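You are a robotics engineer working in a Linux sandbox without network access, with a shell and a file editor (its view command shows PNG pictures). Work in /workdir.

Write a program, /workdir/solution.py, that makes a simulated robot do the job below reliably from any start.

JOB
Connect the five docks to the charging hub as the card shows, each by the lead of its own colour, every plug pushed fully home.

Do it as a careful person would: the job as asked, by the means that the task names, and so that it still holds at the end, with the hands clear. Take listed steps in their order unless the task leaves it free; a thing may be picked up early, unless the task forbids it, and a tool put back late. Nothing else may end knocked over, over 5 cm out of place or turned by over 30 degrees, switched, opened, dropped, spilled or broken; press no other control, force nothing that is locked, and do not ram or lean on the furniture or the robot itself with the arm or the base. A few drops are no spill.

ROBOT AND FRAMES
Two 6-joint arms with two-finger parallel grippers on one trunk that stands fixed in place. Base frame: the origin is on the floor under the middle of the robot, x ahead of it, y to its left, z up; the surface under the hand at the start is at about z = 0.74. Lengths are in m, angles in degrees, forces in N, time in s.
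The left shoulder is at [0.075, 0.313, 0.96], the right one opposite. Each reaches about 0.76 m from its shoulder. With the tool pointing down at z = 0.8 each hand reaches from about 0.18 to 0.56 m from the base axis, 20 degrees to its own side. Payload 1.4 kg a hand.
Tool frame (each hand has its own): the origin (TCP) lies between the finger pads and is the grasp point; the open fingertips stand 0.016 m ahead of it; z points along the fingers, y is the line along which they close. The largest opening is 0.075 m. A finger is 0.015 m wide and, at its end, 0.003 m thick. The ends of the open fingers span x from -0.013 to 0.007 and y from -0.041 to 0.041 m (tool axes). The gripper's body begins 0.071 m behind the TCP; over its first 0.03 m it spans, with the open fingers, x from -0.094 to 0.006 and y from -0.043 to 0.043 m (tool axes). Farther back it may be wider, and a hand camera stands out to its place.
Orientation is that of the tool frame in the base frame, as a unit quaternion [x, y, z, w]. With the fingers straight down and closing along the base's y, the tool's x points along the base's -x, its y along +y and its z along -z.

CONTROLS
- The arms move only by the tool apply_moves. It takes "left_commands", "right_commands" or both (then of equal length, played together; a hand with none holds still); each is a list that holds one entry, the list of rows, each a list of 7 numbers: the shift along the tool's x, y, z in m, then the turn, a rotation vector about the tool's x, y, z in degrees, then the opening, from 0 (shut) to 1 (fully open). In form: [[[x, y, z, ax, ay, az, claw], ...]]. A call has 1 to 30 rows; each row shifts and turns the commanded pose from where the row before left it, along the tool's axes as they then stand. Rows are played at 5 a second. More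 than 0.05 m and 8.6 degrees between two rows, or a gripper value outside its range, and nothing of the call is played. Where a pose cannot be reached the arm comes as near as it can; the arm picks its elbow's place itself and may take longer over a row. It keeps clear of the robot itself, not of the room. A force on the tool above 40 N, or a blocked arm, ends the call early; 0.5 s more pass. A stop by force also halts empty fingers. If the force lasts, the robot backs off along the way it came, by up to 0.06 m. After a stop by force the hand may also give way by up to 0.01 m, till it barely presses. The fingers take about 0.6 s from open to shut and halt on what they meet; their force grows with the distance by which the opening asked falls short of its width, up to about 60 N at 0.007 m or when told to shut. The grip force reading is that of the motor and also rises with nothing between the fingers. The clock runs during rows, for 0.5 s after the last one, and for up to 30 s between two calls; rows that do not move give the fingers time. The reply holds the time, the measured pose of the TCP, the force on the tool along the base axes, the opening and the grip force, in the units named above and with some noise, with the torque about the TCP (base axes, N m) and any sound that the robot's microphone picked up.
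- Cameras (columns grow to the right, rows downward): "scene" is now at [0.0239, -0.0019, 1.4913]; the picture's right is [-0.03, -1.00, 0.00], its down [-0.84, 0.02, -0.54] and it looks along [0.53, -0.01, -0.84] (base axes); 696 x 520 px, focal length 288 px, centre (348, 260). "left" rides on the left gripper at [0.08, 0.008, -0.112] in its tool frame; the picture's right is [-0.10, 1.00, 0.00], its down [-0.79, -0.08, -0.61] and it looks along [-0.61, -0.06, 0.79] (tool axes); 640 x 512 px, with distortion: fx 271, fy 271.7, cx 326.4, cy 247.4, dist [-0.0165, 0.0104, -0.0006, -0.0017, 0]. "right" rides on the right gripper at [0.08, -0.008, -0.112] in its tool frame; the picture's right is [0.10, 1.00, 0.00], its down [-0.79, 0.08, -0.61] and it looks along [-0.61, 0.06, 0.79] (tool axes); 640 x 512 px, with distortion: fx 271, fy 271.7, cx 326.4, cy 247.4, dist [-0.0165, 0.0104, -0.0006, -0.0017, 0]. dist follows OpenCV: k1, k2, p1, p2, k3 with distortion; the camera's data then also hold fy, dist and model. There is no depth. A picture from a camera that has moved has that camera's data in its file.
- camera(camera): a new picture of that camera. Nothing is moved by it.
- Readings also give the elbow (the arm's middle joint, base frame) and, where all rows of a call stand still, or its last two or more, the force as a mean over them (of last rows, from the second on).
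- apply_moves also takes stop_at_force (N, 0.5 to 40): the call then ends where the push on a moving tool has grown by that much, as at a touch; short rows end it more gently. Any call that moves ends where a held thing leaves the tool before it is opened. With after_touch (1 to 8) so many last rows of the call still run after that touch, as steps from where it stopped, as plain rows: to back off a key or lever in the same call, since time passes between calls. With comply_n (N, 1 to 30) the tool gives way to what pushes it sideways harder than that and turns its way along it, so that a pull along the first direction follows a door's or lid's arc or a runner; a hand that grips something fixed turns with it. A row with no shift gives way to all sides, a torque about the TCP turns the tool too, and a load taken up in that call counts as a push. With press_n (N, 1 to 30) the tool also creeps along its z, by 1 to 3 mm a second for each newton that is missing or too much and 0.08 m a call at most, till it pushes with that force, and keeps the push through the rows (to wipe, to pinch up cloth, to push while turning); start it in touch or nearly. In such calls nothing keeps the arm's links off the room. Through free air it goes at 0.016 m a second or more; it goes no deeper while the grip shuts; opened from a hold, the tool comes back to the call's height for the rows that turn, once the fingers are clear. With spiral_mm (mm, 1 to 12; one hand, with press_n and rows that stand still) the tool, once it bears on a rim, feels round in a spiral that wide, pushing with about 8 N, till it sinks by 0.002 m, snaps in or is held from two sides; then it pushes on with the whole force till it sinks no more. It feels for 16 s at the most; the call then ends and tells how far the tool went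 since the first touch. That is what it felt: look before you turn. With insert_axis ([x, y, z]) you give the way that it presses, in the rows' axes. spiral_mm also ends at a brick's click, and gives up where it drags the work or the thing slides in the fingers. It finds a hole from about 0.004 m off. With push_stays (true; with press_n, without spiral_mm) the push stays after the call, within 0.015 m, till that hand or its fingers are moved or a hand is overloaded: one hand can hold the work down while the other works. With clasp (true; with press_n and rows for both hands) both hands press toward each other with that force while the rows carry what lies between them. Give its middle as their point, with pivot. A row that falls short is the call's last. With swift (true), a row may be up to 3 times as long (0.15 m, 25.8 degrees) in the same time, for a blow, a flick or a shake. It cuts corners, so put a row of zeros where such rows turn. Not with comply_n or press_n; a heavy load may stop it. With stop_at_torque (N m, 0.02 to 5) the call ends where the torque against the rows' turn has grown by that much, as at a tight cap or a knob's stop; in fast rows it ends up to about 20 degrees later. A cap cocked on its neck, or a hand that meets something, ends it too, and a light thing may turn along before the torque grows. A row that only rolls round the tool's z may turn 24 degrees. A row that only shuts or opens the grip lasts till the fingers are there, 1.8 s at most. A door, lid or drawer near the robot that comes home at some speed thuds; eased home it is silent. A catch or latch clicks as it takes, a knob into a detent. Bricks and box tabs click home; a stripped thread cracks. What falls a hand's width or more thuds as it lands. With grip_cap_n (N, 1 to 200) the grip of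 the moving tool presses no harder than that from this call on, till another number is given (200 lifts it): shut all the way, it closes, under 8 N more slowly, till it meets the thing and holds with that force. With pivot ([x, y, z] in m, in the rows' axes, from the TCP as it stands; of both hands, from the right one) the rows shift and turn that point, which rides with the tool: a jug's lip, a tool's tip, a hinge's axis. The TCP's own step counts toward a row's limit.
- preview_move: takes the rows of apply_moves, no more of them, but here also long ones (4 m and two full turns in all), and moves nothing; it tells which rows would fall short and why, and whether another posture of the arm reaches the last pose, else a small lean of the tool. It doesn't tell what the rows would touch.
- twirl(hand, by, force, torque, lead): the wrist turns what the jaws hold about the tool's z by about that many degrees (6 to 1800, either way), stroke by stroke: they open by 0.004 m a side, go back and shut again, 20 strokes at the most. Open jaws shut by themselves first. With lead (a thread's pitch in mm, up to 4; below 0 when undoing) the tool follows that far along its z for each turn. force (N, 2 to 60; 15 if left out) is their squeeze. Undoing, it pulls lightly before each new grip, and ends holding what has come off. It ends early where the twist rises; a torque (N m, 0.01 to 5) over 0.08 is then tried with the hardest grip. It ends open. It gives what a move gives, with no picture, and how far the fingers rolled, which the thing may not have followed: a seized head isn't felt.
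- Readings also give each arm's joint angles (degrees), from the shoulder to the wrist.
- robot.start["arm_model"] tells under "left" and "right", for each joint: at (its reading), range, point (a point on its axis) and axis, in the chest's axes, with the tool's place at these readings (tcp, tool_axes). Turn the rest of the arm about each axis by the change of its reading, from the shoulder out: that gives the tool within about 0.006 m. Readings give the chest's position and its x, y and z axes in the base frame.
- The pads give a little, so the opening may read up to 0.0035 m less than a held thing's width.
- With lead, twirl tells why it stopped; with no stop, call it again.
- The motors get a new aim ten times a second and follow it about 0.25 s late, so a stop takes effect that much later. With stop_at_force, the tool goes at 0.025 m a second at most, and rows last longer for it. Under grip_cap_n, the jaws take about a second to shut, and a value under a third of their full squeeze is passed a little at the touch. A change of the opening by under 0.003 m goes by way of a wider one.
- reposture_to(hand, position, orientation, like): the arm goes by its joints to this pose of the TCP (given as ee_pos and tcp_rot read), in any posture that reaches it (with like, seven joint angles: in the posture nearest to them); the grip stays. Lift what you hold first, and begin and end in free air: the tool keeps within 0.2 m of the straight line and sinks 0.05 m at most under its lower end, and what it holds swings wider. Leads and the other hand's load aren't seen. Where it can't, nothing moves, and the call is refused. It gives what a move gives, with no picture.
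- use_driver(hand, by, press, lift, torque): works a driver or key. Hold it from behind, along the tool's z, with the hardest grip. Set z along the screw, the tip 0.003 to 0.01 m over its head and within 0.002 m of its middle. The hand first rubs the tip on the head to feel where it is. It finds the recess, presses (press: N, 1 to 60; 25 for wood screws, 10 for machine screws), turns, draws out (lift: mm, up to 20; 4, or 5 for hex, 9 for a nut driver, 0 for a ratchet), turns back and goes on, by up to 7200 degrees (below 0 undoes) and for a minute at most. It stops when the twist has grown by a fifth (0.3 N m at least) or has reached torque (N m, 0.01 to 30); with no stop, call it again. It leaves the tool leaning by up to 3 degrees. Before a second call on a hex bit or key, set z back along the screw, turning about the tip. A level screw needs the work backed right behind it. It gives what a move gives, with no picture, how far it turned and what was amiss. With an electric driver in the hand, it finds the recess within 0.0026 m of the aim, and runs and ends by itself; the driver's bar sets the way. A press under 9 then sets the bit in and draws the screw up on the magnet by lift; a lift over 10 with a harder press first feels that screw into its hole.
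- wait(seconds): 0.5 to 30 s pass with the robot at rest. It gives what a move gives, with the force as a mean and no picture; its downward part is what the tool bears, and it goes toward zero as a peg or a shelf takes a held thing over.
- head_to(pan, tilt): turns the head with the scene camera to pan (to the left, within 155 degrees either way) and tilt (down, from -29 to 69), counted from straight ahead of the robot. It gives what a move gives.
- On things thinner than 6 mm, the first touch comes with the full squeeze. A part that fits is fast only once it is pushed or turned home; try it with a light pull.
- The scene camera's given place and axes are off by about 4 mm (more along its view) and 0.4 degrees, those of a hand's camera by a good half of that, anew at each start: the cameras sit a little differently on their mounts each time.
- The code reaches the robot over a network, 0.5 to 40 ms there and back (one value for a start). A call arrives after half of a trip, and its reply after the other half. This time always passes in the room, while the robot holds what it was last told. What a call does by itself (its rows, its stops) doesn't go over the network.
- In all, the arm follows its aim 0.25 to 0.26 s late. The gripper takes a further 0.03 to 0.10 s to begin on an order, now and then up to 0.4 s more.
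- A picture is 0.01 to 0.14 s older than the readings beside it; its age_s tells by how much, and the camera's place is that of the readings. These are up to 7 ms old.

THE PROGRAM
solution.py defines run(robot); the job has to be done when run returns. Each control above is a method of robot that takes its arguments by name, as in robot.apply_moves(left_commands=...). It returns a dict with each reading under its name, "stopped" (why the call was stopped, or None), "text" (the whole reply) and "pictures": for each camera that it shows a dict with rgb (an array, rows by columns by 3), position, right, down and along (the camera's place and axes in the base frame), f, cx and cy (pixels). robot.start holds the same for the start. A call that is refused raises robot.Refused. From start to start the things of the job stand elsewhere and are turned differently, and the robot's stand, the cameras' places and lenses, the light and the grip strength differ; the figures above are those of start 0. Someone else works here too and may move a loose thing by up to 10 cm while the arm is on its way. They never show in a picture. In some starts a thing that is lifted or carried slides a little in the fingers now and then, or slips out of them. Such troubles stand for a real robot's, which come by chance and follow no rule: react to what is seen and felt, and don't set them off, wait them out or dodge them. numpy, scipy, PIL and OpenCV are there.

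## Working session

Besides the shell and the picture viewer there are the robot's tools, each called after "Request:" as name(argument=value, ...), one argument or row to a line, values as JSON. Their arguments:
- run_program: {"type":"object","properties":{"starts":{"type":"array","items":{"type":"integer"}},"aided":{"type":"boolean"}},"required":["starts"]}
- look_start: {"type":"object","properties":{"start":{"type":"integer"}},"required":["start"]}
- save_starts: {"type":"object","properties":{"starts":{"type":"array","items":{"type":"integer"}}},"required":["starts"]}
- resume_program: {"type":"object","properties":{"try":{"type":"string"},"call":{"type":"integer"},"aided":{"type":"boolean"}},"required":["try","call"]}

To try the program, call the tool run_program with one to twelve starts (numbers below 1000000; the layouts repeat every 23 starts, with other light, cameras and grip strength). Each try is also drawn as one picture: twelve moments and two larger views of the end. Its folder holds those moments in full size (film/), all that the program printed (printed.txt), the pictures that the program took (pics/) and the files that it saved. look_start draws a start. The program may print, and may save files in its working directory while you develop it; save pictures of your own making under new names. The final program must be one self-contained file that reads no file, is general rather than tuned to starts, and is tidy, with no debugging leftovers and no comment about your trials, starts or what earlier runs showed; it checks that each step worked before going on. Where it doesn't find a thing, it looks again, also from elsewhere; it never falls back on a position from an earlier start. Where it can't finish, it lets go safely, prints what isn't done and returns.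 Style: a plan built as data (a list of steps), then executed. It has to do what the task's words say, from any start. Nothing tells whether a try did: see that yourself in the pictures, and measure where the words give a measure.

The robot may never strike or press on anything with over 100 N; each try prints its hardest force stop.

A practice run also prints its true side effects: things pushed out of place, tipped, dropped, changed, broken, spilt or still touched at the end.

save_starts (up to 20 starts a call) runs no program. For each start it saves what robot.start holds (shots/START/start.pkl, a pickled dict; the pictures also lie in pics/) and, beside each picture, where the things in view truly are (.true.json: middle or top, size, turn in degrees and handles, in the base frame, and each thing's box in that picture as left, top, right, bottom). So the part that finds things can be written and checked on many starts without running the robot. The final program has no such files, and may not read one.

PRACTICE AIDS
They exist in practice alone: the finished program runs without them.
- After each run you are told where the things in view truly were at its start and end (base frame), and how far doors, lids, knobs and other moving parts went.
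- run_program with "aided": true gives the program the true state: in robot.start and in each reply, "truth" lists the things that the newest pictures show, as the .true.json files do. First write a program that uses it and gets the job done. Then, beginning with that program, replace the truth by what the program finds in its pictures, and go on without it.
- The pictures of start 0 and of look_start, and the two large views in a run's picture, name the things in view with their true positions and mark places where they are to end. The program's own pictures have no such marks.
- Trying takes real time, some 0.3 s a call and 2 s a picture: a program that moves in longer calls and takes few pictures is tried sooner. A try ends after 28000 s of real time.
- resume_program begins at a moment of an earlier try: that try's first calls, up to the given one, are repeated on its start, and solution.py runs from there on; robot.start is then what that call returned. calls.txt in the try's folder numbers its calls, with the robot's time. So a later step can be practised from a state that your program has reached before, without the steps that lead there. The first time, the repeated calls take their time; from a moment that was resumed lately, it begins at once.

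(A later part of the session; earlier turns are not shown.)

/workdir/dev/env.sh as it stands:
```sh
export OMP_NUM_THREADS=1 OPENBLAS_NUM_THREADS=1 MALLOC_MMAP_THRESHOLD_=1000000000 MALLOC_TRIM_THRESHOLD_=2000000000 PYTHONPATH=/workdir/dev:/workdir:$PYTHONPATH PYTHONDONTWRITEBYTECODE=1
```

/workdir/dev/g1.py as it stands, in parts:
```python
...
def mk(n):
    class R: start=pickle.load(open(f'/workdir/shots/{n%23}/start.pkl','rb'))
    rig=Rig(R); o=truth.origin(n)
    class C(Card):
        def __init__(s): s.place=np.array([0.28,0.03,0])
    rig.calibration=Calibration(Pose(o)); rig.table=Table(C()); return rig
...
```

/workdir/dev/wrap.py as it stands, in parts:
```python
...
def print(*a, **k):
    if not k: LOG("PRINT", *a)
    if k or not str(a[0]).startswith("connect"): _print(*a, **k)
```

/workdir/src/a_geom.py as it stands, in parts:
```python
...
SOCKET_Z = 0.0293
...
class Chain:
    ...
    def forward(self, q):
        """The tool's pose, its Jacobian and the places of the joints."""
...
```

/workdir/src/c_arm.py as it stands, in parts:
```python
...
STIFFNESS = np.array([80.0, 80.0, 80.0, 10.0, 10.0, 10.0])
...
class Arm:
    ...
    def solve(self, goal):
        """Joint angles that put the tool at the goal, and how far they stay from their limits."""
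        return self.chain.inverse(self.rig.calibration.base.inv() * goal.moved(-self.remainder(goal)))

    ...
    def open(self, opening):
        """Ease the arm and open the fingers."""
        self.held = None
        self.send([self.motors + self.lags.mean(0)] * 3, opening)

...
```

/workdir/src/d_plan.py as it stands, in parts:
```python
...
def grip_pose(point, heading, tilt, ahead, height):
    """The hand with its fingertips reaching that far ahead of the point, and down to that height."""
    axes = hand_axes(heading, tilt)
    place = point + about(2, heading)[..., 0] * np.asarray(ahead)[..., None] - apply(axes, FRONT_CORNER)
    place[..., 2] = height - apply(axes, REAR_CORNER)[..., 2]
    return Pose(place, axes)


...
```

```bash
cd /workdir; . dev/env.sh; cat > dev/g4.py <<'E'
from g1 import *
for n in (1,0,9):
  rig=mk(n)
  for side,ys in (('left',(0.302,0.222,0.142,0.064,0.032,-0.032)),('right',(-0.222,-0.142,-0.064,0,-0.032))):
    arm=rig.arms[side]; s=''
    for y in ys:
        P=grip_pose(np.array([-0.0232,y,SOCKET_Z]),0.,np.radians(25),0.006,SOCKET_Z-0.005); q=arm.solve(P)[0]
        tool,jac,_=arm.chain.forward(q); r=np.array([0,y,SOCKET_Z])-P.p
        J=jac[:3]+np.cross(jac[3:].T,r).T; C=J/STIFFNESS@J.T
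        s+=' | y%.0f c%.1f slip %.1f %.1f'%(y*1000,C[0,0]*1000,*(-9*C[1:,0]/C[0,0]))
    print(n,side,s)
E
python dev/g4.py; python - <<'E'
import re,glob,collections,numpy as np
S=collections.defaultdict(list)
for f in sorted(glob.glob('/workdir/runs/013_start*/log.txt')):
    snap=False
    for l in open(f):
        w=l.split()[2:]
        if not w: continue
        num=[float(v) for v in re.findall(r'-?\d+\.?\d*',' '.join(w))]
        if w[0]=='HOLD': k=w[1][0]+w[2][0]+w[4][0].upper()
        elif w[0]=='heard:': snap=True
        elif w[0] in('close','close!'): c=num
        elif w[0]=='push':
            if num[0]==15: S[k,snap].append([num[1],num[2]-c[1],num[3]-c[2]])
            snap=False
for k,v in sorted(S.items()):
    if not k[1]: print(k,len(v),np.median(v,0).round(1),np.array(v)[:,0].round(1))
    else: print(k,len(v),np.median(v,0).round(1),np.array(v)[:,0].min(),np.array(v)[:,0].max())
E
```

```text
1 left  | y302 c8.7 slip 0.7 -4.9 | y222 c8.2 slip 1.3 -4.9 | y142 c7.6 slip 1.5 -4.9 | y64 c7.3 slip 1.1 -4.7 | y32 c7.2 slip 0.8 -4.6 | y-32 c7.2 slip 0.1 -4.2
1 right  | y-222 c8.9 slip -0.1 -4.9 | y-142 c8.6 slip -0.9 -4.9 | y-64 c8.1 slip -1.4 -5.0 | y0 c7.6 slip -1.5 -4.9 | y-32 c7.8 slip -1.5 -4.9
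0 left  | y302 c8.9 slip 0.2 -4.9 | y222 c8.6 slip 1.0 -4.9 | y142 c8.0 slip 1.4 -4.9 | y64 c7.5 slip 1.4 -4.9 | y32 c7.3 slip 1.2 -4.8 | y-32 c7.2 slip 0.7 -4.5
0 right  | y-222 c8.8 slip -0.6 -4.9 | y-142 c8.3 slip -1.3 -4.9 | y-64 c7.7 slip -1.5 -4.9 | y0 c7.4 slip -1.3 -4.8 | y-32 c7.5 slip -1.4 -4.9
9 left  | y302 c8.4 slip 1.1 -4.9 | y222 c7.8 slip 1.5 -4.9 | y142 c7.4 slip 1.3 -4.8 | y64 c7.2 slip 0.6 -4.5 | y32 c7.2 slip 0.2 -4.3 | y-32 c7.1 slip 0.2 -3.5
9 right  | y-222 c8.8 slip 0.5 -4.9 | y-142 c8.8 slip -0.4 -4.9 | y-64 c8.4 slip -1.1 -4.9 | y0 c8.0 slip -1.4 -4.9 | y-32 c8.2 slip -1.3 -5.0
('bdL', False) 1 [-1.6  0.6 -3.3] [-1.6]
('bdL', True) 11 [ 5.2  0.3 -1.4] 4.3 9.5
('bhL', False) 21 [ 0.  -2.2 -1.2] [ 0.5 -1.   0.6 -0.7  0.  -0.1  0.  -0.5 -0.3 -1.6 -1.4  0.5  0.3 -0.2
  0.4 -0.4  0.5  1.   0.   0.1 -0.6]
('bhL', True) 12 [ 8.2 -0.8 -0.3] 7.5 9.8
('gdR', False) 3 [ 6.6  1.2 -1.5] [6.6 1.6 7.9]
('gdR', True) 10 [ 9.3  0.1 -0.8] 8.4 12.8
('ghR', False) 1 [ 1.7  0.1 -1.3] [1.7]
('ghR', True) 12 [ 7.8  0.2 -0.6] 5.5 10.0
('odR', False) 2 [ 3.8  0.  -3.8] [1.7 5.8]
('odR', True) 10 [ 5.1  0.  -0.2] 2.9 6.5
('ohR', False) 1 [ 0.4 -0.1 -0.9] [0.4]
('ohR', True) 12 [ 8.   0.4 -0. ] 7.2 9.9
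('rdL', False) 18 [ 6.6 -0.2  0.1] [-4.2  8.   4.6  2.9  4.6  4.1  7.4  7.8  5.9  7.3  6.8  6.5 11.8  8.6
 10.2 11.7 -0.1 -0.1]
('rdL', True) 9 [ 5.3 -0.3 -0.5] 1.0 9.8
('rhL', False) 11 [-0.6 -2.   0. ] [-0.6 -1.3 -1.9 -1.9  1.6  1.1  5.8 -1.6 -0.6 -0.5 -0.4]
('rhL', True) 11 [ 7.6 -0.5  0.2] -2.2 9.5
('ydL', False) 1 [ 1.1  0.  -1.3] [1.1]
('ydL', True) 12 [ 9.  -1.1 -1. ] 7.3 10.4
('yhL', False) 24 [-0.8 -2.8 -1.4] [-0.3 -0.2  1.1  1.  -0.8 -1.7 -0.5  1.4 -0.9 -1.3  0.9  0.4  1.9 -2.4
 -3.8 -3.4 -3.4 -1.7 -1.4 -1.1 -1.9 -0.9 -0.2 -0. ]
('yhL', True) 7 [ 8.  -0.2  1.5] 5.4 8.8
('yhR', True) 3 [ 8.5  0.3 -0.7] 8.4 9.4
```

```bash
cd /workdir; wc -l src/*.py dev/wrap.py; cat src/c_arm.py
```

```text
  230 src/a_geom.py
  285 src/b_view.py
   67 src/b_wcard.py
  260 src/b_xleads.py
  405 src/c_arm.py
  181 src/d_plan.py
  375 src/e_job.py
   55 dev/wrap.py
 1858 total


# ---------------------------------------------------------------- arms

# Friction leaves a joint behind its aim by PLAY, and by DRAG for each N m that it carries.
PLAY = np.radians([0.36, 0.39, 0.39, 0.65, 0.74, 0.78])
DRAG = np.radians([0, 0.1, 0.1, 0.24, 0, 0])
BACKLASH = np.radians([0.15, 0.08, 0.01, 0.02, 0.03, 0.05])
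STIFFNESS = np.array([80.0, 80.0, 80.0, 10.0, 10.0, 10.0])
POSE_SCATTER = np.r_[[0.0009] * 3, [0.0045] * 3]
SIDE_LANE = {"left": 0.46, "right": -0.38}
# The plate that the arms stand on, as a box in the base frame.
PLATFORM = (np.array([[-1, -1, -1]]), np.array([[0.152, 1, 0.855]]), 0)

# Spheres (x, y, z, radius) in the tool's frame that cover the gripper's body, its motor and the camera.
HAND_SPHERES = np.array([(x, y, z, 0.012) for x in (-0.084, -0.044, -0.004) for y in (-0.033, 0, 0.033)
                         for z in (-0.078, -0.098)]
                        + [(-0.044, 0, -0.125, 0.04), (-0.044, 0, -0.166, 0.042), (0.04, 0, -0.13, 0.016),
                           (0.085, 0, -0.118, 0.028)])
# Points along the outer edges of a finger when the gripper is shut.
FINGER_POINTS = np.array([(x, y, z) for z, y, front in ((0.016, 0.003, -0.013), (0.004, 0.006, -0.02), (-0.008, 0.009, -0.028),
                                                        (-0.025, 0.014, -0.038), (-0.06, 0.025, -0.06))
                          for x in (0.007, front)])
FRONT_CORNER, REAR_CORNER = np.array([-0.013, 0, 0.016]), np.array([0.007, 0, 0.016])


def obstacles(table):
    """What the arms keep clear of, as boxes (low, high) with a padding."""
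    found = [(low, high, 0) for low, high in station_boxes().values()]
    found += [((0.079, y, 0), (0.079, y, 0.24), 0.027) for y in DOCK_Y.values()]
    found += [((-1, WALL_Y, -1), (1, 1, 0.22), 0), ((-1, WALL_Y + 0.04, -1), (1, 1, 1), 0)]
    card = table.card.pose_at(table.card.place)(Card.OUTLINE)
    found += [(card.min(0), card.max(0) + [0.05, 0, 0], 0.005)]
    found += [(plug.pose.p - [0.022, 0, 0], plug.pose.p, 0.009) for plug in table.seated.values()]
    return [np.array(part, float) for part in zip(*found)]


def distance_to(points, low, high, padding):
    """From each point to the nearest of the boxes."""
    outside = np.maximum(low - points[..., None, :], points[..., None, :] - high)
    return (np.linalg.norm(np.maximum(outside, 0), axis=-1) + np.minimum(outside.max(-1), 0) - padding).min(-1)


class Setback(Exception):
    """A step that did not work."""


class Calibration:
    """Running estimate of how the true hands differ from their readings.

    Unknowns: the shift and turn of the robot's base, and for each arm six joint offsets and four sags."""

    def __init__(self, station):
        self.station = station
        spread = np.radians([0.7, 1.5, 1.5, 1.7, 1.7, 1.7, 0.06, 0.06, 0.3, 0.3])
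        self.cov = np.diag(np.r_[0.007, 0.007, 0.001, 0.006, spread, spread] ** 2)
        self.mean = np.r_[np.zeros(4), np.tile(np.radians([0, 0, 0, 0, 0, 0, 0.1, 0.06, 0.25, 0.2]), 2)]

    @property
    def base(self):
        """The robot's base in the station's frame."""
        return Pose(self.mean[:3], about(2, self.mean[3])) * self.station.inv()

    def update(self, basis, twist, info):
        """Take in a twist from the expected pose to the seen one; info is the inverse of its covariance."""
        noise = np.linalg.inv(info + 1e-3 * np.eye(6)) + np.diag(POSE_SCATTER ** 2)
        gain = self.cov @ basis.T @ np.linalg.inv(basis @ self.cov @ basis.T + noise)
        self.mean = self.mean + gain @ twist
        self.cov = self.cov - gain @ basis @ self.cov
        self.cov = (self.cov + self.cov.T) / 2


class Arm:
    """One arm. Poses are true ones in the station's frame; q are true joint angles."""

    def __init__(self, rig, side):
        start = rig.robot.start
        self.rig, self.side = rig, side
        self.sign = 1 if side == "left" else -1
        self.share = slice(4, 14) if side == "left" else slice(14, 24)
        self.chain = Chain(start["arm_model"][side], Pose(start["chest position"], np.array(start["chest axes"]).T))
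        self.aim = self.read()
        self.opening = 0.075
        self.mount = self.aim.inv() * View(start["pictures"][side]).camera
        self.aim_known = True
        self.lags = np.zeros((2, 6))
        self.last_fix = (Pose(), np.zeros(6))
        self.held = None

    # Readings and what they mean

    def reading(self, name):
        return self.rig.state[f"{self.side}_{name}"]

    def read(self):
        return Pose(self.reading("ee_pos"), Rotation.from_quat(self.reading("tcp_rot")).as_matrix())

    @property
    def gap(self):
        return self.reading("finger_gap")

    @property
    def motors(self):
        return self.chain.inverse(self.read())[0]

    @property
    def q(self):
        motors = self.motors
        pull = self.chain.inverse(self.aim)[0] - motors
        return motors + self.bend(motors) - BACKLASH * np.clip(pull / 0.005, -1, 1)

    def weight_torques(self, q):
        tool, jac, joints = self.chain.forward(q)
        j = np.moveaxis(joints, -2, 0)
        loads = [(2, (j[1] + j[2]) / 2, 9), (3, (j[2] + j[3]) / 2, 9), (4, j[4], 4), (5, j[5], 3.5),
                 (6, tool([-0.04, 0, -0.09]), 7)]
        axes = np.swapaxes(jac[..., 3:, :], -1, -2)
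        return sum((np.cross(place[..., None, :] - joints, -weight * UP) * axes).sum(-1) * (np.arange(6) < count)
                   for count, place, weight in loads)

    def bend(self, q):
        """By how much the true joint angles exceed the motors' ones."""
        own = self.rig.calibration.mean[self.share]
        return own[:6] + self.weight_torques(q) * np.r_[0, own[6:], 0]

    def remainder(self, tool):
        """What the last picture showed beyond the calibration; it holds near where it was taken."""
        pose, twist = self.last_fix
        apart = pose.twist_to(tool) * Chain.SCALE
        return twist * np.exp(-(apart ** 2).sum(-1, keepdims=True) / 0.08 ** 2)

    def pose(self, q=None):
        tool = self.rig.calibration.base * self.chain.forward(self.q if q is None else q)[0]
        return tool.moved(self.remainder(tool))

    def solve(self, goal):
        """Joint angles that put the tool at the goal, and how far they stay from their limits."""
        return self.chain.inverse(self.rig.calibration.base.inv() * goal.moved(-self.remainder(goal)))

    def within_reach(self, pose):
        """The pose, with the fingers leaning away from the shoulder as far as it takes to reach it."""
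        away = pose.p - self.rig.calibration.base(self.chain.points[0])
        turn = rotvec(hand_axes(np.arctan2(away[1], away[0]), np.radians(55)) @ pose.R.T)
        options = pose.moved(np.linspace(0, 1, 21)[:, None] * np.r_[0, 0, 0, turn])
        return options[np.minimum(self.solve(options)[1], 0.1).argmax()]

    def clearance(self, q, gap):
        """How far the fingers, and how far the rest of the arm, keep from the station and the room."""
        base, room = self.rig.calibration.base, obstacles(self.rig.table)
        tool, _, joints = self.chain.forward(np.atleast_2d(q))
        tool, j = base * tool, base(np.moveaxis(joints, -2, 0))
        links = np.array([j[2] + share * (j[3] - j[2]) for share in (0.2, 0.4, 0.6, 0.8, 1)] + [j[4]])
        centres = np.vstack([tool(HAND_SPHERES[:, None, :3]), links])
        radii = np.r_[HAND_SPHERES[:, 3], np.full(len(links), 0.045)][:, None]
        body = (np.min([distance_to(centres, *room), distance_to(base.local(centres), *PLATFORM), centres[..., 2]], 0)
                - radii).min(0)
        finger = FINGER_POINTS[:, None] + vectors(0, np.atleast_1d(gap) / 2, 0)
        points = [tool(finger), tool(finger * [1, -1, 1])]
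        if self.held:
            points.append(tool(self.held.pose([(0.024, 0, 0), (-0.025, 0, 0)])[:, None]))
        return distance_to(np.vstack(points), *room).min(0), body

    def ease(self, goals, gap, room=0.002):
        """How easily the hand takes each of these poses, from 0 (not at all) to 1."""
        q, margin = self.solve(goals)
        ease, gap = np.clip(margin / 0.25 - 0.15, 0, 1), np.broadcast_to(gap, margin.shape)
        reached = np.nonzero(ease)[0]
        for part in np.split(reached, np.arange(100, len(reached), 100)):
            if len(part):
                fingers, body = self.clearance(q[part], gap[part])
                ease[part] = np.clip(np.minimum((fingers - room) / 0.008, (body - 0.008) / 0.02), 0, ease[part])
        return ease

    # Moving

    def send(self, motors, opening=None):
        """Command these motor angles one after the other. False if the robot cut the move short."""
        self.opening = self.opening if opening is None else float(np.clip(opening, 0, 0.075))
        aims, last = [], self.aim
        for q in motors:
            aim = self.chain.forward(q)[0]
            twist = last.twist_to(aim)
            count = int(np.ceil(max(np.linalg.norm(twist[:3]) / 0.048, np.linalg.norm(twist[3:]) / 0.148, 1e-6)))
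            aims += [last.moved(twist * (i + 1) / count) for i in range(count)]
            last = aim
        for first in range(0, len(aims), 30):
            rows = []
            for aim in aims[first:first + 30]:
                step = self.aim.inv() * aim
                rows.append([float(v) for v in (*step.p, *np.degrees(rotvec(step.R)), self.opening / 0.075)])
                self.aim = aim
            reply = self.rig.call("apply_moves", **{f"{self.side}_commands": [rows]})
            if reply["stopped"] or "out of reach" in reply["text"]:
                self.aim, self.aim_known = self.read(), False
                return False
        return True

    def regain_aim(self):
        """After a stop the commanded pose is only roughly known; a move to a given pose makes it exact again."""
        if not self.aim_known:
            base = self.rig.calibration.base
            goal = base.inv() * self.within_reach(base * self.read().shifted(0.03 * UP))
            try:
                self.rig.call("reposture_to", hand=self.side, position=goal.p.tolist(),
                              orientation=Rotation.from_matrix(goal.R).as_quat().tolist(), like=self.reading("joint angles"))
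                self.aim, self.aim_known = goal, True
            except self.rig.robot.Refused:
                pass

    def follow(self, path, opening=None, torques=0.0, free=True):
        """Move along joint angles, leading each joint by its friction and by the torques it is to exert.

        Where the move is free of contact, what each joint falls short is learnt for the next moves."""
        start, before = self.q, self.motors
        self.lags *= np.exp(-np.abs(path - start).max() / 2)
        ways = [np.zeros(6)]
        for step in np.diff(np.vstack([start, path]), axis=0):
            ways.append(np.clip(ways[-1] + step / 0.003, -1, 1))
        ways = np.array(ways[1:])
        shares = (1 + np.multiply.outer([-1, 1], ways)) / 2
        lead = ways * (PLAY + DRAG * np.abs(self.weight_torques(path))) + (shares * self.lags[:, None]).sum(0)
        motors = path - self.bend(path) + ways * BACKLASH
        aims = np.clip(motors + lead + torques / STIFFNESS, *(self.chain.limits + [0.005, -0.005]).T)
        arrived = self.send([*aims, aims[-1]], opening)
        if free and not arrived:
            raise Setback(f"the {self.side} arm stopped short: {self.rig.state['stopped'] or 'out of reach'}")
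        if free:
            short = motors[-1] - self.motors
            telling = (short * ways[-1] > 0) | (np.abs(self.motors - before) > 0.002)
            self.lags = np.clip(self.lags + 0.5 * shares[:, -1] * short * telling, -0.025, 0.025)

    def lines(self, q, goals, step):
        """Joint angles along straight lines from q through the goals, slowing down at the end."""
        path = [q]
        for goal in goals:
            q, end = path[-1], self.solve(goal)[0]
            start = self.pose(q).p
            count = int(np.ceil(max(np.linalg.norm(goal.p - start) / step, np.abs(end - q).max() / 0.13, 1e-6)))
            shares = np.r_[np.arange(1, count), [count - 0.3] * (goal is goals[-1]), count][:, None] / count
            path += list(self.solve(Pose(start + shares * (goal.p - start), self.pose(q + shares * (end - q)).R))[0])
        return np.array(path[1:])

    def go(self, *goals, opening=None, step=0.012, free=True):
        """Move in straight lines through the goals."""
        self.follow(self.lines(self.q, goals, step), opening, free=free)

    def close_in(self, goal, offset, tolerance):
        """Go by way of goal + offset to the goal; while it is missed sideways, take a new run-up with every joint."""
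        self.go(goal.shifted(offset), goal)
        for _ in range(3):
            LOG("   close", ((self.pose().p - goal.p) * 1000).round(1))
            if np.linalg.norm(np.cross(self.pose().p - goal.p, unit(offset))) < tolerance:
                return
            q = self.solve(goal)[0]
            run = q - self.solve(goal.shifted(offset))[0]
            run = np.copysign(np.maximum(np.abs(run), 0.011), run)
            self.follow(np.array([q - run]))
            self.follow(np.array([q - 0.3 * run, q]))
        LOG("   close!", ((self.pose().p - goal.p) * 1000).round(1))

    def touch_down(self, goal, opening):
        """Lower the open fingers at the goal until they lie on the table."""
        self.opening = opening
        self.close_in(goal.shifted(0.005 * UP), 0.015 * UP, 0.003)
        for depth in np.arange(0.008, 0.035, 0.006):
            self.go(goal.shifted(-depth * UP), free=False)
            LOG("   down", depth, ((self.pose().p - goal.p) * 1000).round(1))
            if self.pose().p[2] > goal.p[2] - depth + 0.0045:
                break
        height = self.pose()(REAR_CORNER)[2]
        if height < -0.003:
            self.take_fix(self.pose().shifted(-height * UP), np.diag(np.r_[UP, 0, 0, 0]) / 0.001 ** 2)

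    def routes(self, q, goal, lift):
        """Ways from q to the goal, as lists of poses: straight, or by the lanes before and beside the station."""
        start = self.pose(q)
        height = max(start.p[2], goal.p[2], lift * (np.linalg.norm((goal.p - start.p)[:2]) > 0.04))
        lane, front = SIDE_LANE[self.side], -0.11

        def entry(end):
            x, y, _ = end.p
            return Pose([x, lane, height] if x > 0.02 else [min(x, front), y, height], end.R)

        rise, fall = (Pose([*end.p[:2], height], end.R) for end in (start, goal))
        corner = Pose([front, lane, height], self.pose((q + self.solve(goal)[0]) / 2).R)
        if min(start.p[2], goal.p[2]) >= lift:
            yield [goal]
        for chosen in zip(*combinations(*[(False, True)] * 3)):
            vias = [rise] + [via for via, wanted in zip((entry(start), corner, entry(goal)), chosen) if wanted] + [fall]
            yield [self.within_reach(via) for via in vias
                   if min(np.linalg.norm(via.p - end.p) for end in (start, goal)) > 0.008] + [goal]

    def route(self, q, goal, gap, step, lift):
        """The shortest way to the goal that keeps clear, as joint angles."""
        best, least = None, np.inf
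        for poses in self.routes(q, goal, lift):
            path = np.vstack([q, self.lines(q, poses, step)])
            places = self.pose(path).p
            fingers, body = self.clearance(path, gap)
            room = np.minimum(np.minimum(fingers, places[:, 2] - 0.016) + 0.008, body)
            wanted = np.minimum(*[room[i] + 0.15 * np.linalg.norm(places - places[i], axis=1) for i in (0, -1)])
            cramped = (np.minimum(wanted, 0.03) - room).max()
            if room.min() > min(room[0], room[-1], 0.008) - 0.004 and len(path) + 1500 * cramped < least:
                best, least = path[1:], len(path) + 1500 * cramped
                if cramped < 0.002:
                    break
        if best is None:
            raise Setback(f"the {self.side} arm finds no clear way to {goal.p.round(2)}")
        return best

    def travel(self, *goals, opening=None, step=0.04, lift=0.1):
        """Move through the goals by ways that keep clear; long ways run at the height lift or above."""
        path = [self.q]
        for goal in goals:
            path += list(self.route(path[-1], self.within_reach(goal), max(self.opening, opening or 0, self.gap), step, lift))
        self.follow(np.array(path[1:]), opening)

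    def close(self, opening=0.0):
        """Shut the fingers without easing the arm."""
        self.send([self.chain.inverse(self.aim)[0]] * 3, opening)

    def open(self, opening):
        """Ease the arm and open the fingers."""
        self.held = None
        self.send([self.motors + self.lags.mean(0)] * 3, opening)

    def park(self):
        """Take the hand up and to its own side, with the fingers open."""
        goal = Pose([0.24, self.sign * 0.42, 1.0], hand_axes(0, 0))
        if self.rig.table:
            self.travel(self.rig.calibration.base * goal, opening=0.075)
        else:
            start, end = self.motors, self.chain.inverse(goal)[0]
            self.send([*np.linspace(start, end, int(np.abs(end - start).max() / 0.12) + 2)[1:], end], 0.075)

    # Looking

    def look(self):
        """A picture whose camera pose is refined on the station where that is in view."""
        view = View(self.rig.call("camera", camera=self.side)["pictures"][self.side])
        view.blocked = gripper_mask(view, self.mount, self.gap, 4)
        view.fixed = self.refine(view)
        view.tool = self.pose()
        view.camera = view.tool * self.mount
        return view

    def expected(self):
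        """The tool's pose by the calibration alone, and how it changes with each of that one's unknowns."""
        calibration, q = self.rig.calibration, self.q
        tool, jac, _ = self.chain.forward(q)
        tool, jac = calibration.base * tool, np.kron(np.eye(2), calibration.base.R) @ jac
        basis = np.zeros((6, len(calibration.mean)))
        basis[:3, :3], basis[:, 3] = np.eye(3), np.r_[np.cross(UP, tool.p), UP]
        basis[:, self.share] = np.c_[jac, (jac * self.weight_torques(q))[:, 1:5]]
        return tool, basis

    def take_fix(self, pose, info, pulled=0.0):
        """Learn that the tool is at this pose; 'pulled' is the twist by which a prior has held it back."""
        tool, basis = self.expected()
        self.rig.calibration.update(basis, tool.twist_to(pose) + pulled, info)
        now = self.expected()[0]
        self.last_fix = (now, now.twist_to(pose))

    def refine(self, view):
        tool, basis = self.expected()
        cov = basis @ self.rig.calibration.cov @ basis.T + np.diag((1.5 * POSE_SCATTER) ** 2)
        prior = np.linalg.inv(cov)

        def camera_of(x):
            return tool.moved(x) * self.mount

        x, reaches = np.zeros(6), (8, 5, 3, 2)
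        if np.sqrt(np.diag(cov)[:3].max()) > 0.005:
            turns = [np.radians([0, 0, 0, a, b, c]) for a in range(-6, 7, 2) for b in (-4, 0, 4) for c in (-4, 0, 4)]
            shifts = np.stack(combinations(np.arange(-36, 37, 2), np.arange(-40, 41, 2)), -1)
            scores = dock_overlap(view, [camera_of(turn) for turn in turns], shifts)
            turn, shift = np.unravel_index(scores.argmax(), scores.shape)
            camera = camera_of(turns[turn])
            x = turns[turn].copy()
            x[:3] = camera.R[:, :2] @ shifts[shift] * camera.p[0] / camera.R[0, 2] / view.lens[0, 0]
            reaches = (12, 8, 5, 3, 2)
        x, info, agree = fit_station(view, camera_of, x, prior, reaches)
        LOG("fix", self.side, agree, (x[:3] * 1000).round(1), np.degrees(x[3:]).round(2), "chi %.1f" % (x @ prior @ x))
        if agree < 40 or x @ prior @ x > 40:
            return False
        self.take_fix(tool.moved(x), info, np.linalg.solve(info + 1e-3 * np.eye(6), prior @ x))
        return True


class Rig:
    """The robot with its latest readings, and how many plugs it has heard snap in and pop out."""

    def __init__(self, robot):
        self.robot, self.state, self.snaps, self.pops = robot, robot.start, 0, 0
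        self.calibration = self.table = self.active = None
        self.arms = {side: Arm(self, side) for side in ("left", "right")}

    def call(self, name, **arguments):
        reply = getattr(self.robot, name)(**arguments)
        if "left_ee_pos" in reply:
            self.state = reply
        heard = " ".join(line for line in reply["text"].splitlines() if line.startswith("heard"))
        self.snaps += heard.count("snap")
        self.pops += heard.count("pop")
        return reply
```

```bash
cd /workdir; cat src/d_plan.py
```

```text
# ---------------------------------------------------------------- choosing a grip

# The purpose is to "insert" the plug, to "shift" it or to "drag" it by its cable; the last two let go at the pose end.
Hold = namedtuple("Hold", "cost arm pose opening purpose end")
NO_HOLD = Hold(np.inf, None, None, None, None, None)
HOVER = 0.035 * UP
TILTS = np.radians([20, 25, 30, 35, 40])


def grip_pose(point, heading, tilt, ahead, height):
    """The hand with its fingertips reaching that far ahead of the point, and down to that height."""
    axes = hand_axes(heading, tilt)
    place = point + about(2, heading)[..., 0] * np.asarray(ahead)[..., None] - apply(axes, FRONT_CORNER)
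    place[..., 2] = height - apply(axes, REAR_CORNER)[..., 2]
    return Pose(place, axes)


def price(ease):
    return np.where(ease > 0, 2 * (1 - ease) ** 2, np.inf)


def tilt_cost(tilt):
    return 3 * np.abs(tilt - np.radians(25))


def socket_cost(arm, socket):
    """For each tilt, the cost of this arm's pushing a plug home."""
    return price(arm.ease(grip_pose(socket.p, 0 * TILTS, TILTS, 0 * TILTS, SOCKET_Z - 0.005), 0.018, room=-1))


class Planner:
    """Finds the best grip for bringing one plug nearer to its socket."""

    def __init__(self, rig, colour, kind, socket):
        self.rig, self.table = rig, rig.table
        self.colour, self.kind, self.socket = colour, kind, socket
        self.failed, self.inertia = [], 0

    def choose(self, inertia=0.3):
        """The best hold; inertia is the cost of leaving the place where the hand is."""
        plug = self.table.plug(self.colour, self.kind)
        best, self.inertia = NO_HOLD, inertia
        for least, search in ((0, self.to_insert), (2.5, self.to_shift), (3.5, self.to_drag)):
            if best.cost > least and (plug or search == self.to_drag):
                for arm in self.rig.arms.values():
                    hold = search(arm, plug)
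                    if hold.cost + least < best.cost:
                        best = hold._replace(cost=hold.cost + least)
        return best

    def anchor(self):
        """The lead's other plug, if that is seated."""
        return next((plug for (colour, _), plug in self.table.seated.items() if colour == self.colour), None)

    def grip_cost(self, arm, poses, widths, openings, clutter):
        """The cost of going down on these poses: reach, room, things under the fingers, earlier failures."""
        cost = price(np.minimum(arm.ease(poses, openings), arm.ease(poses.shifted(HOVER), openings)))
        along, share, side = combinations(np.linspace(-0.009, 0.009, 4), np.linspace(0, 1, 4), (-1, 1))
        across = side[:, None] * (widths / 2 + 0.004 + share[:, None] * (openings - widths) / 2)
        under = poses(vectors(along[:, None], across, 0.016))
        cost = cost + 4 * sample(clutter, self.table.cell(under)).mean(0)
        for pose in self.failed:
            cost = cost + 1.5 * np.exp(-((pose.twist_to(poses) / np.repeat([0.02, 0.25], 3)) ** 2).sum(-1))
        apart = np.linalg.norm(arm.pose().twist_to(poses.shifted(HOVER)) * Chain.SCALE, axis=-1)
        return cost + self.inertia * np.minimum(apart / 0.04, 1) + 0.2 * (arm is not self.rig.active)

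    def plug_grips(self, arm, plug, turns, tilts):
        """Grips on the plug, the hand turned from it by turns; with their openings, tilts and costs."""
        turn, tilt = combinations(turns, tilts)
        skew = np.abs(np.sin(turn))
        poses = grip_pose(plug.pose.p, plug.pose.yaw + turn, tilt, np.full(len(turn), 0.006), 0.001)
        widths = plug.width + 0.7 * plug.size[0] * skew
        openings = widths + 0.013
        cost = self.grip_cost(arm, poses, widths, openings, self.table.clutter(but=plug))
        return poses, openings, tilt, cost + 4 * skew + tilt_cost(tilt) / 3

    def to_insert(self, arm, plug):
        at_socket = socket_cost(arm, self.socket)
        if plug.on_side or np.isinf(at_socket).all():
            return NO_HOLD
        poses, openings, tilt, cost = self.plug_grips(arm, plug, np.radians(np.arange(-30, 31, 10)), TILTS)
        cost += at_socket[np.searchsorted(TILTS, tilt)] + 2 / 3 * tilt_cost(tilt)
        best = cost.argmin()
        return Hold(cost[best], arm, poses[best], openings[best], "insert", None)

    def to_shift(self, arm, plug):
        turns = np.radians(np.r_[-30:31:15, 150:211:15])
        poses, openings, _, costs = self.plug_grips(arm, plug, turns, np.radians([0, 10, 20, 30, 40]))
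        if np.isinf(costs).all():
            return NO_HOLD
        spots, spot_cost = self.resting_places(plug)
        best = NO_HOLD
        for i in np.argsort(costs)[:min(5, np.isfinite(costs).sum())]:
            heading = np.arctan2(-poses[i].R[0, 1], poses[i].R[1, 1])
            heading += np.pi * (np.cos(heading - plug.pose.yaw) < 0)
            held = Pose(plug.pose.p, about(2, heading)).inv() * poses[i]
            leans = [(roll, rise) for roll in (-1, 1) for rise in (0.008, 0.02)] if plug.on_side else [(0, 0.001)]
            for roll, rise in leans:
                ends = (spots * Pose(R=about(0, roll)) * held).shifted(rise * UP)
                cost = (costs[i] + spot_cost + 20 * rise
                        + price(np.minimum(arm.ease(ends, openings[i]), arm.ease(ends.shifted(HOVER), openings[i]))))
                if len(cost) and cost.min() < best.cost:
                    best = Hold(cost.min(), arm, poses[i], openings[i], "shift", ends[cost.argmin()])
        return best

    def resting_places(self, plug):
        """The best free places from which an arm could take the plug straight to its socket, with their costs."""
        x, y, heading = combinations((-0.13, -0.1, -0.07), np.arange(-0.45, 0.55, 0.025), np.radians(np.arange(-90, 91, 22.5)))
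        places = vectors(x, y, plug.pose.p[2])
        cost = np.full(len(x), np.inf)
        for arm in self.rig.arms.values():
            at_socket = socket_cost(arm, self.socket)
            if np.isfinite(at_socket).any():
                tilt = np.full(len(x), TILTS[(at_socket + tilt_cost(TILTS)).argmin()])
                ease = np.min([arm.ease(grip_pose(places, heading + doubt, tilt, 0 * x + 0.006, 0.001), 0.032)
                               for doubt in (-0.25, 0.25)], 0)
                cost = np.minimum(cost, price(ease) + at_socket.min())
        crowd = cv2.GaussianBlur(self.table.clutter(but=plug), (0, 0), 6)
        way = places - plug.pose.p
        length = np.linalg.norm(way, axis=1)
        trailing = (unit(way) * about(2, heading)[..., 0]).sum(1) * np.minimum(length / 0.15, 1)
        cost += 5 * sample(crowd, self.table.cell(places)) + length + 0.2 * np.abs(wrap(heading - plug.pose.yaw)) - 0.3 * trailing
        if self.anchor():
            cost[np.linalg.norm(places - self.anchor().pose.p, axis=1) > 0.4] = np.inf
        best = np.argsort(cost)[:min(120, np.isfinite(cost).sum())]
        return Pose(places, about(2, heading))[best], cost[best] + 0.2

    def cable_lengths(self, points, plug):
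        """Roughly how much cable there is between each point and the wanted plug."""
        other = self.anchor() or next(iter(self.table.plugs[self.colour]), None)
        if not (plug or other):
            return np.zeros(len(points))
        nodes = np.vstack([(plug or other).pose(SLEEVE[1]), points])
        gaps = np.linalg.norm(nodes[:, None] - nodes, axis=-1)
        lengths = dijkstra(gaps * np.clip(gaps / 0.008, 1, 6) + 1e-6, indices=0)[1:]
        return lengths if plug else lengths.max() - lengths

    def to_drag(self, arm, plug):
        points, headings = self.table.cable_points(self.colour)
        if len(points) < 3:
            return NO_HOLD
        lengths = self.cable_lengths(points, plug)
        free = np.ones(len(points), bool)
        for other in self.table.plugs[self.colour]:
            free &= np.linalg.norm(points - other.pose.p, axis=1) > 0.035
        if self.anchor():
            free &= np.linalg.norm(points - self.anchor().pose.p, axis=1) > 0.12
        if not free.any():
            return NO_HOLD
        i, turn, tilt = combinations(np.nonzero(free)[0], np.radians([-40, -20, 0, 20, 40, 140, 160, 180, 200, 220]), np.radians([15, 30, 42]))
        keep = np.abs(wrap(headings[i] + turn)) < 1.8
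        i, turn, tilt = i[keep], turn[keep], tilt[keep]
        poses = grip_pose(points[i], headings[i] + turn, tilt, 0.02 * np.cos(tilt) - 0.002, 0.001)
        widths = np.full(len(i), 0.006)
        cost = self.grip_cost(arm, poses, widths, widths + 0.014, self.table.clutter())
        cost += 4 * lengths[i] + np.abs(np.sin(turn)) + 0.5 * np.abs(tilt - 0.4)
        for best in np.argsort(cost)[:min(20, np.isfinite(cost).sum())]:
            target = self.drag_target(points[i[best]], plug.pose.p if plug else points[lengths.argmin()], lengths[i[best]])
            share, lean = combinations((1, 0.7, 0.4), (tilt[best], 0.4, 0.1))
            ends = grip_pose(target, share * wrap(headings[i[best]] + turn[best]), lean, 0.02 * np.cos(lean) - 0.002, 0.005)
            ease = np.minimum(arm.ease(ends, 0.02), arm.ease(ends.shifted(HOVER), 0.02))
            if ease.max() > 0:
                return Hold(cost[best], arm, poses[best], 0.02, "drag", ends[np.minimum(ease, 0.5).argmax()])
        return NO_HOLD

    def drag_target(self, point, end, length):
        """Where to pull a pinched point so that the cable's end comes to lie well before the station."""
        beside = end[0] > -0.02 or not -0.26 < end[1] < 0.34
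        goal = np.array([-0.07, 0.43 if end[1] > 0 else -0.36, 0]) if beside else np.array([-0.11, end[1], 0])
        pull = (goal - end) * [1, 1, 0]
        pull += unit(pull) * 0.25 * length + unit((point - end) * [1, 1, 0]) * max(0.0, 0.07 - np.linalg.norm(pull))
        target = np.clip(point + pull, [-0.14, -0.49, 0], [0.3, 0.57, 0])
        if beside:
            target[1] = np.sign(end[1]) * max(np.sign(end[1]) * target[1], abs(goal[1]))
        if self.anchor():
            tether = (target - self.anchor().pose.p) * [1, 1, 0]
            slack = max(LEAD_LENGTH - length - 0.06, np.linalg.norm(point - self.anchor().pose.p))
            target -= unit(tether) * max(np.linalg.norm(tether) - slack, 0)
        return target
```

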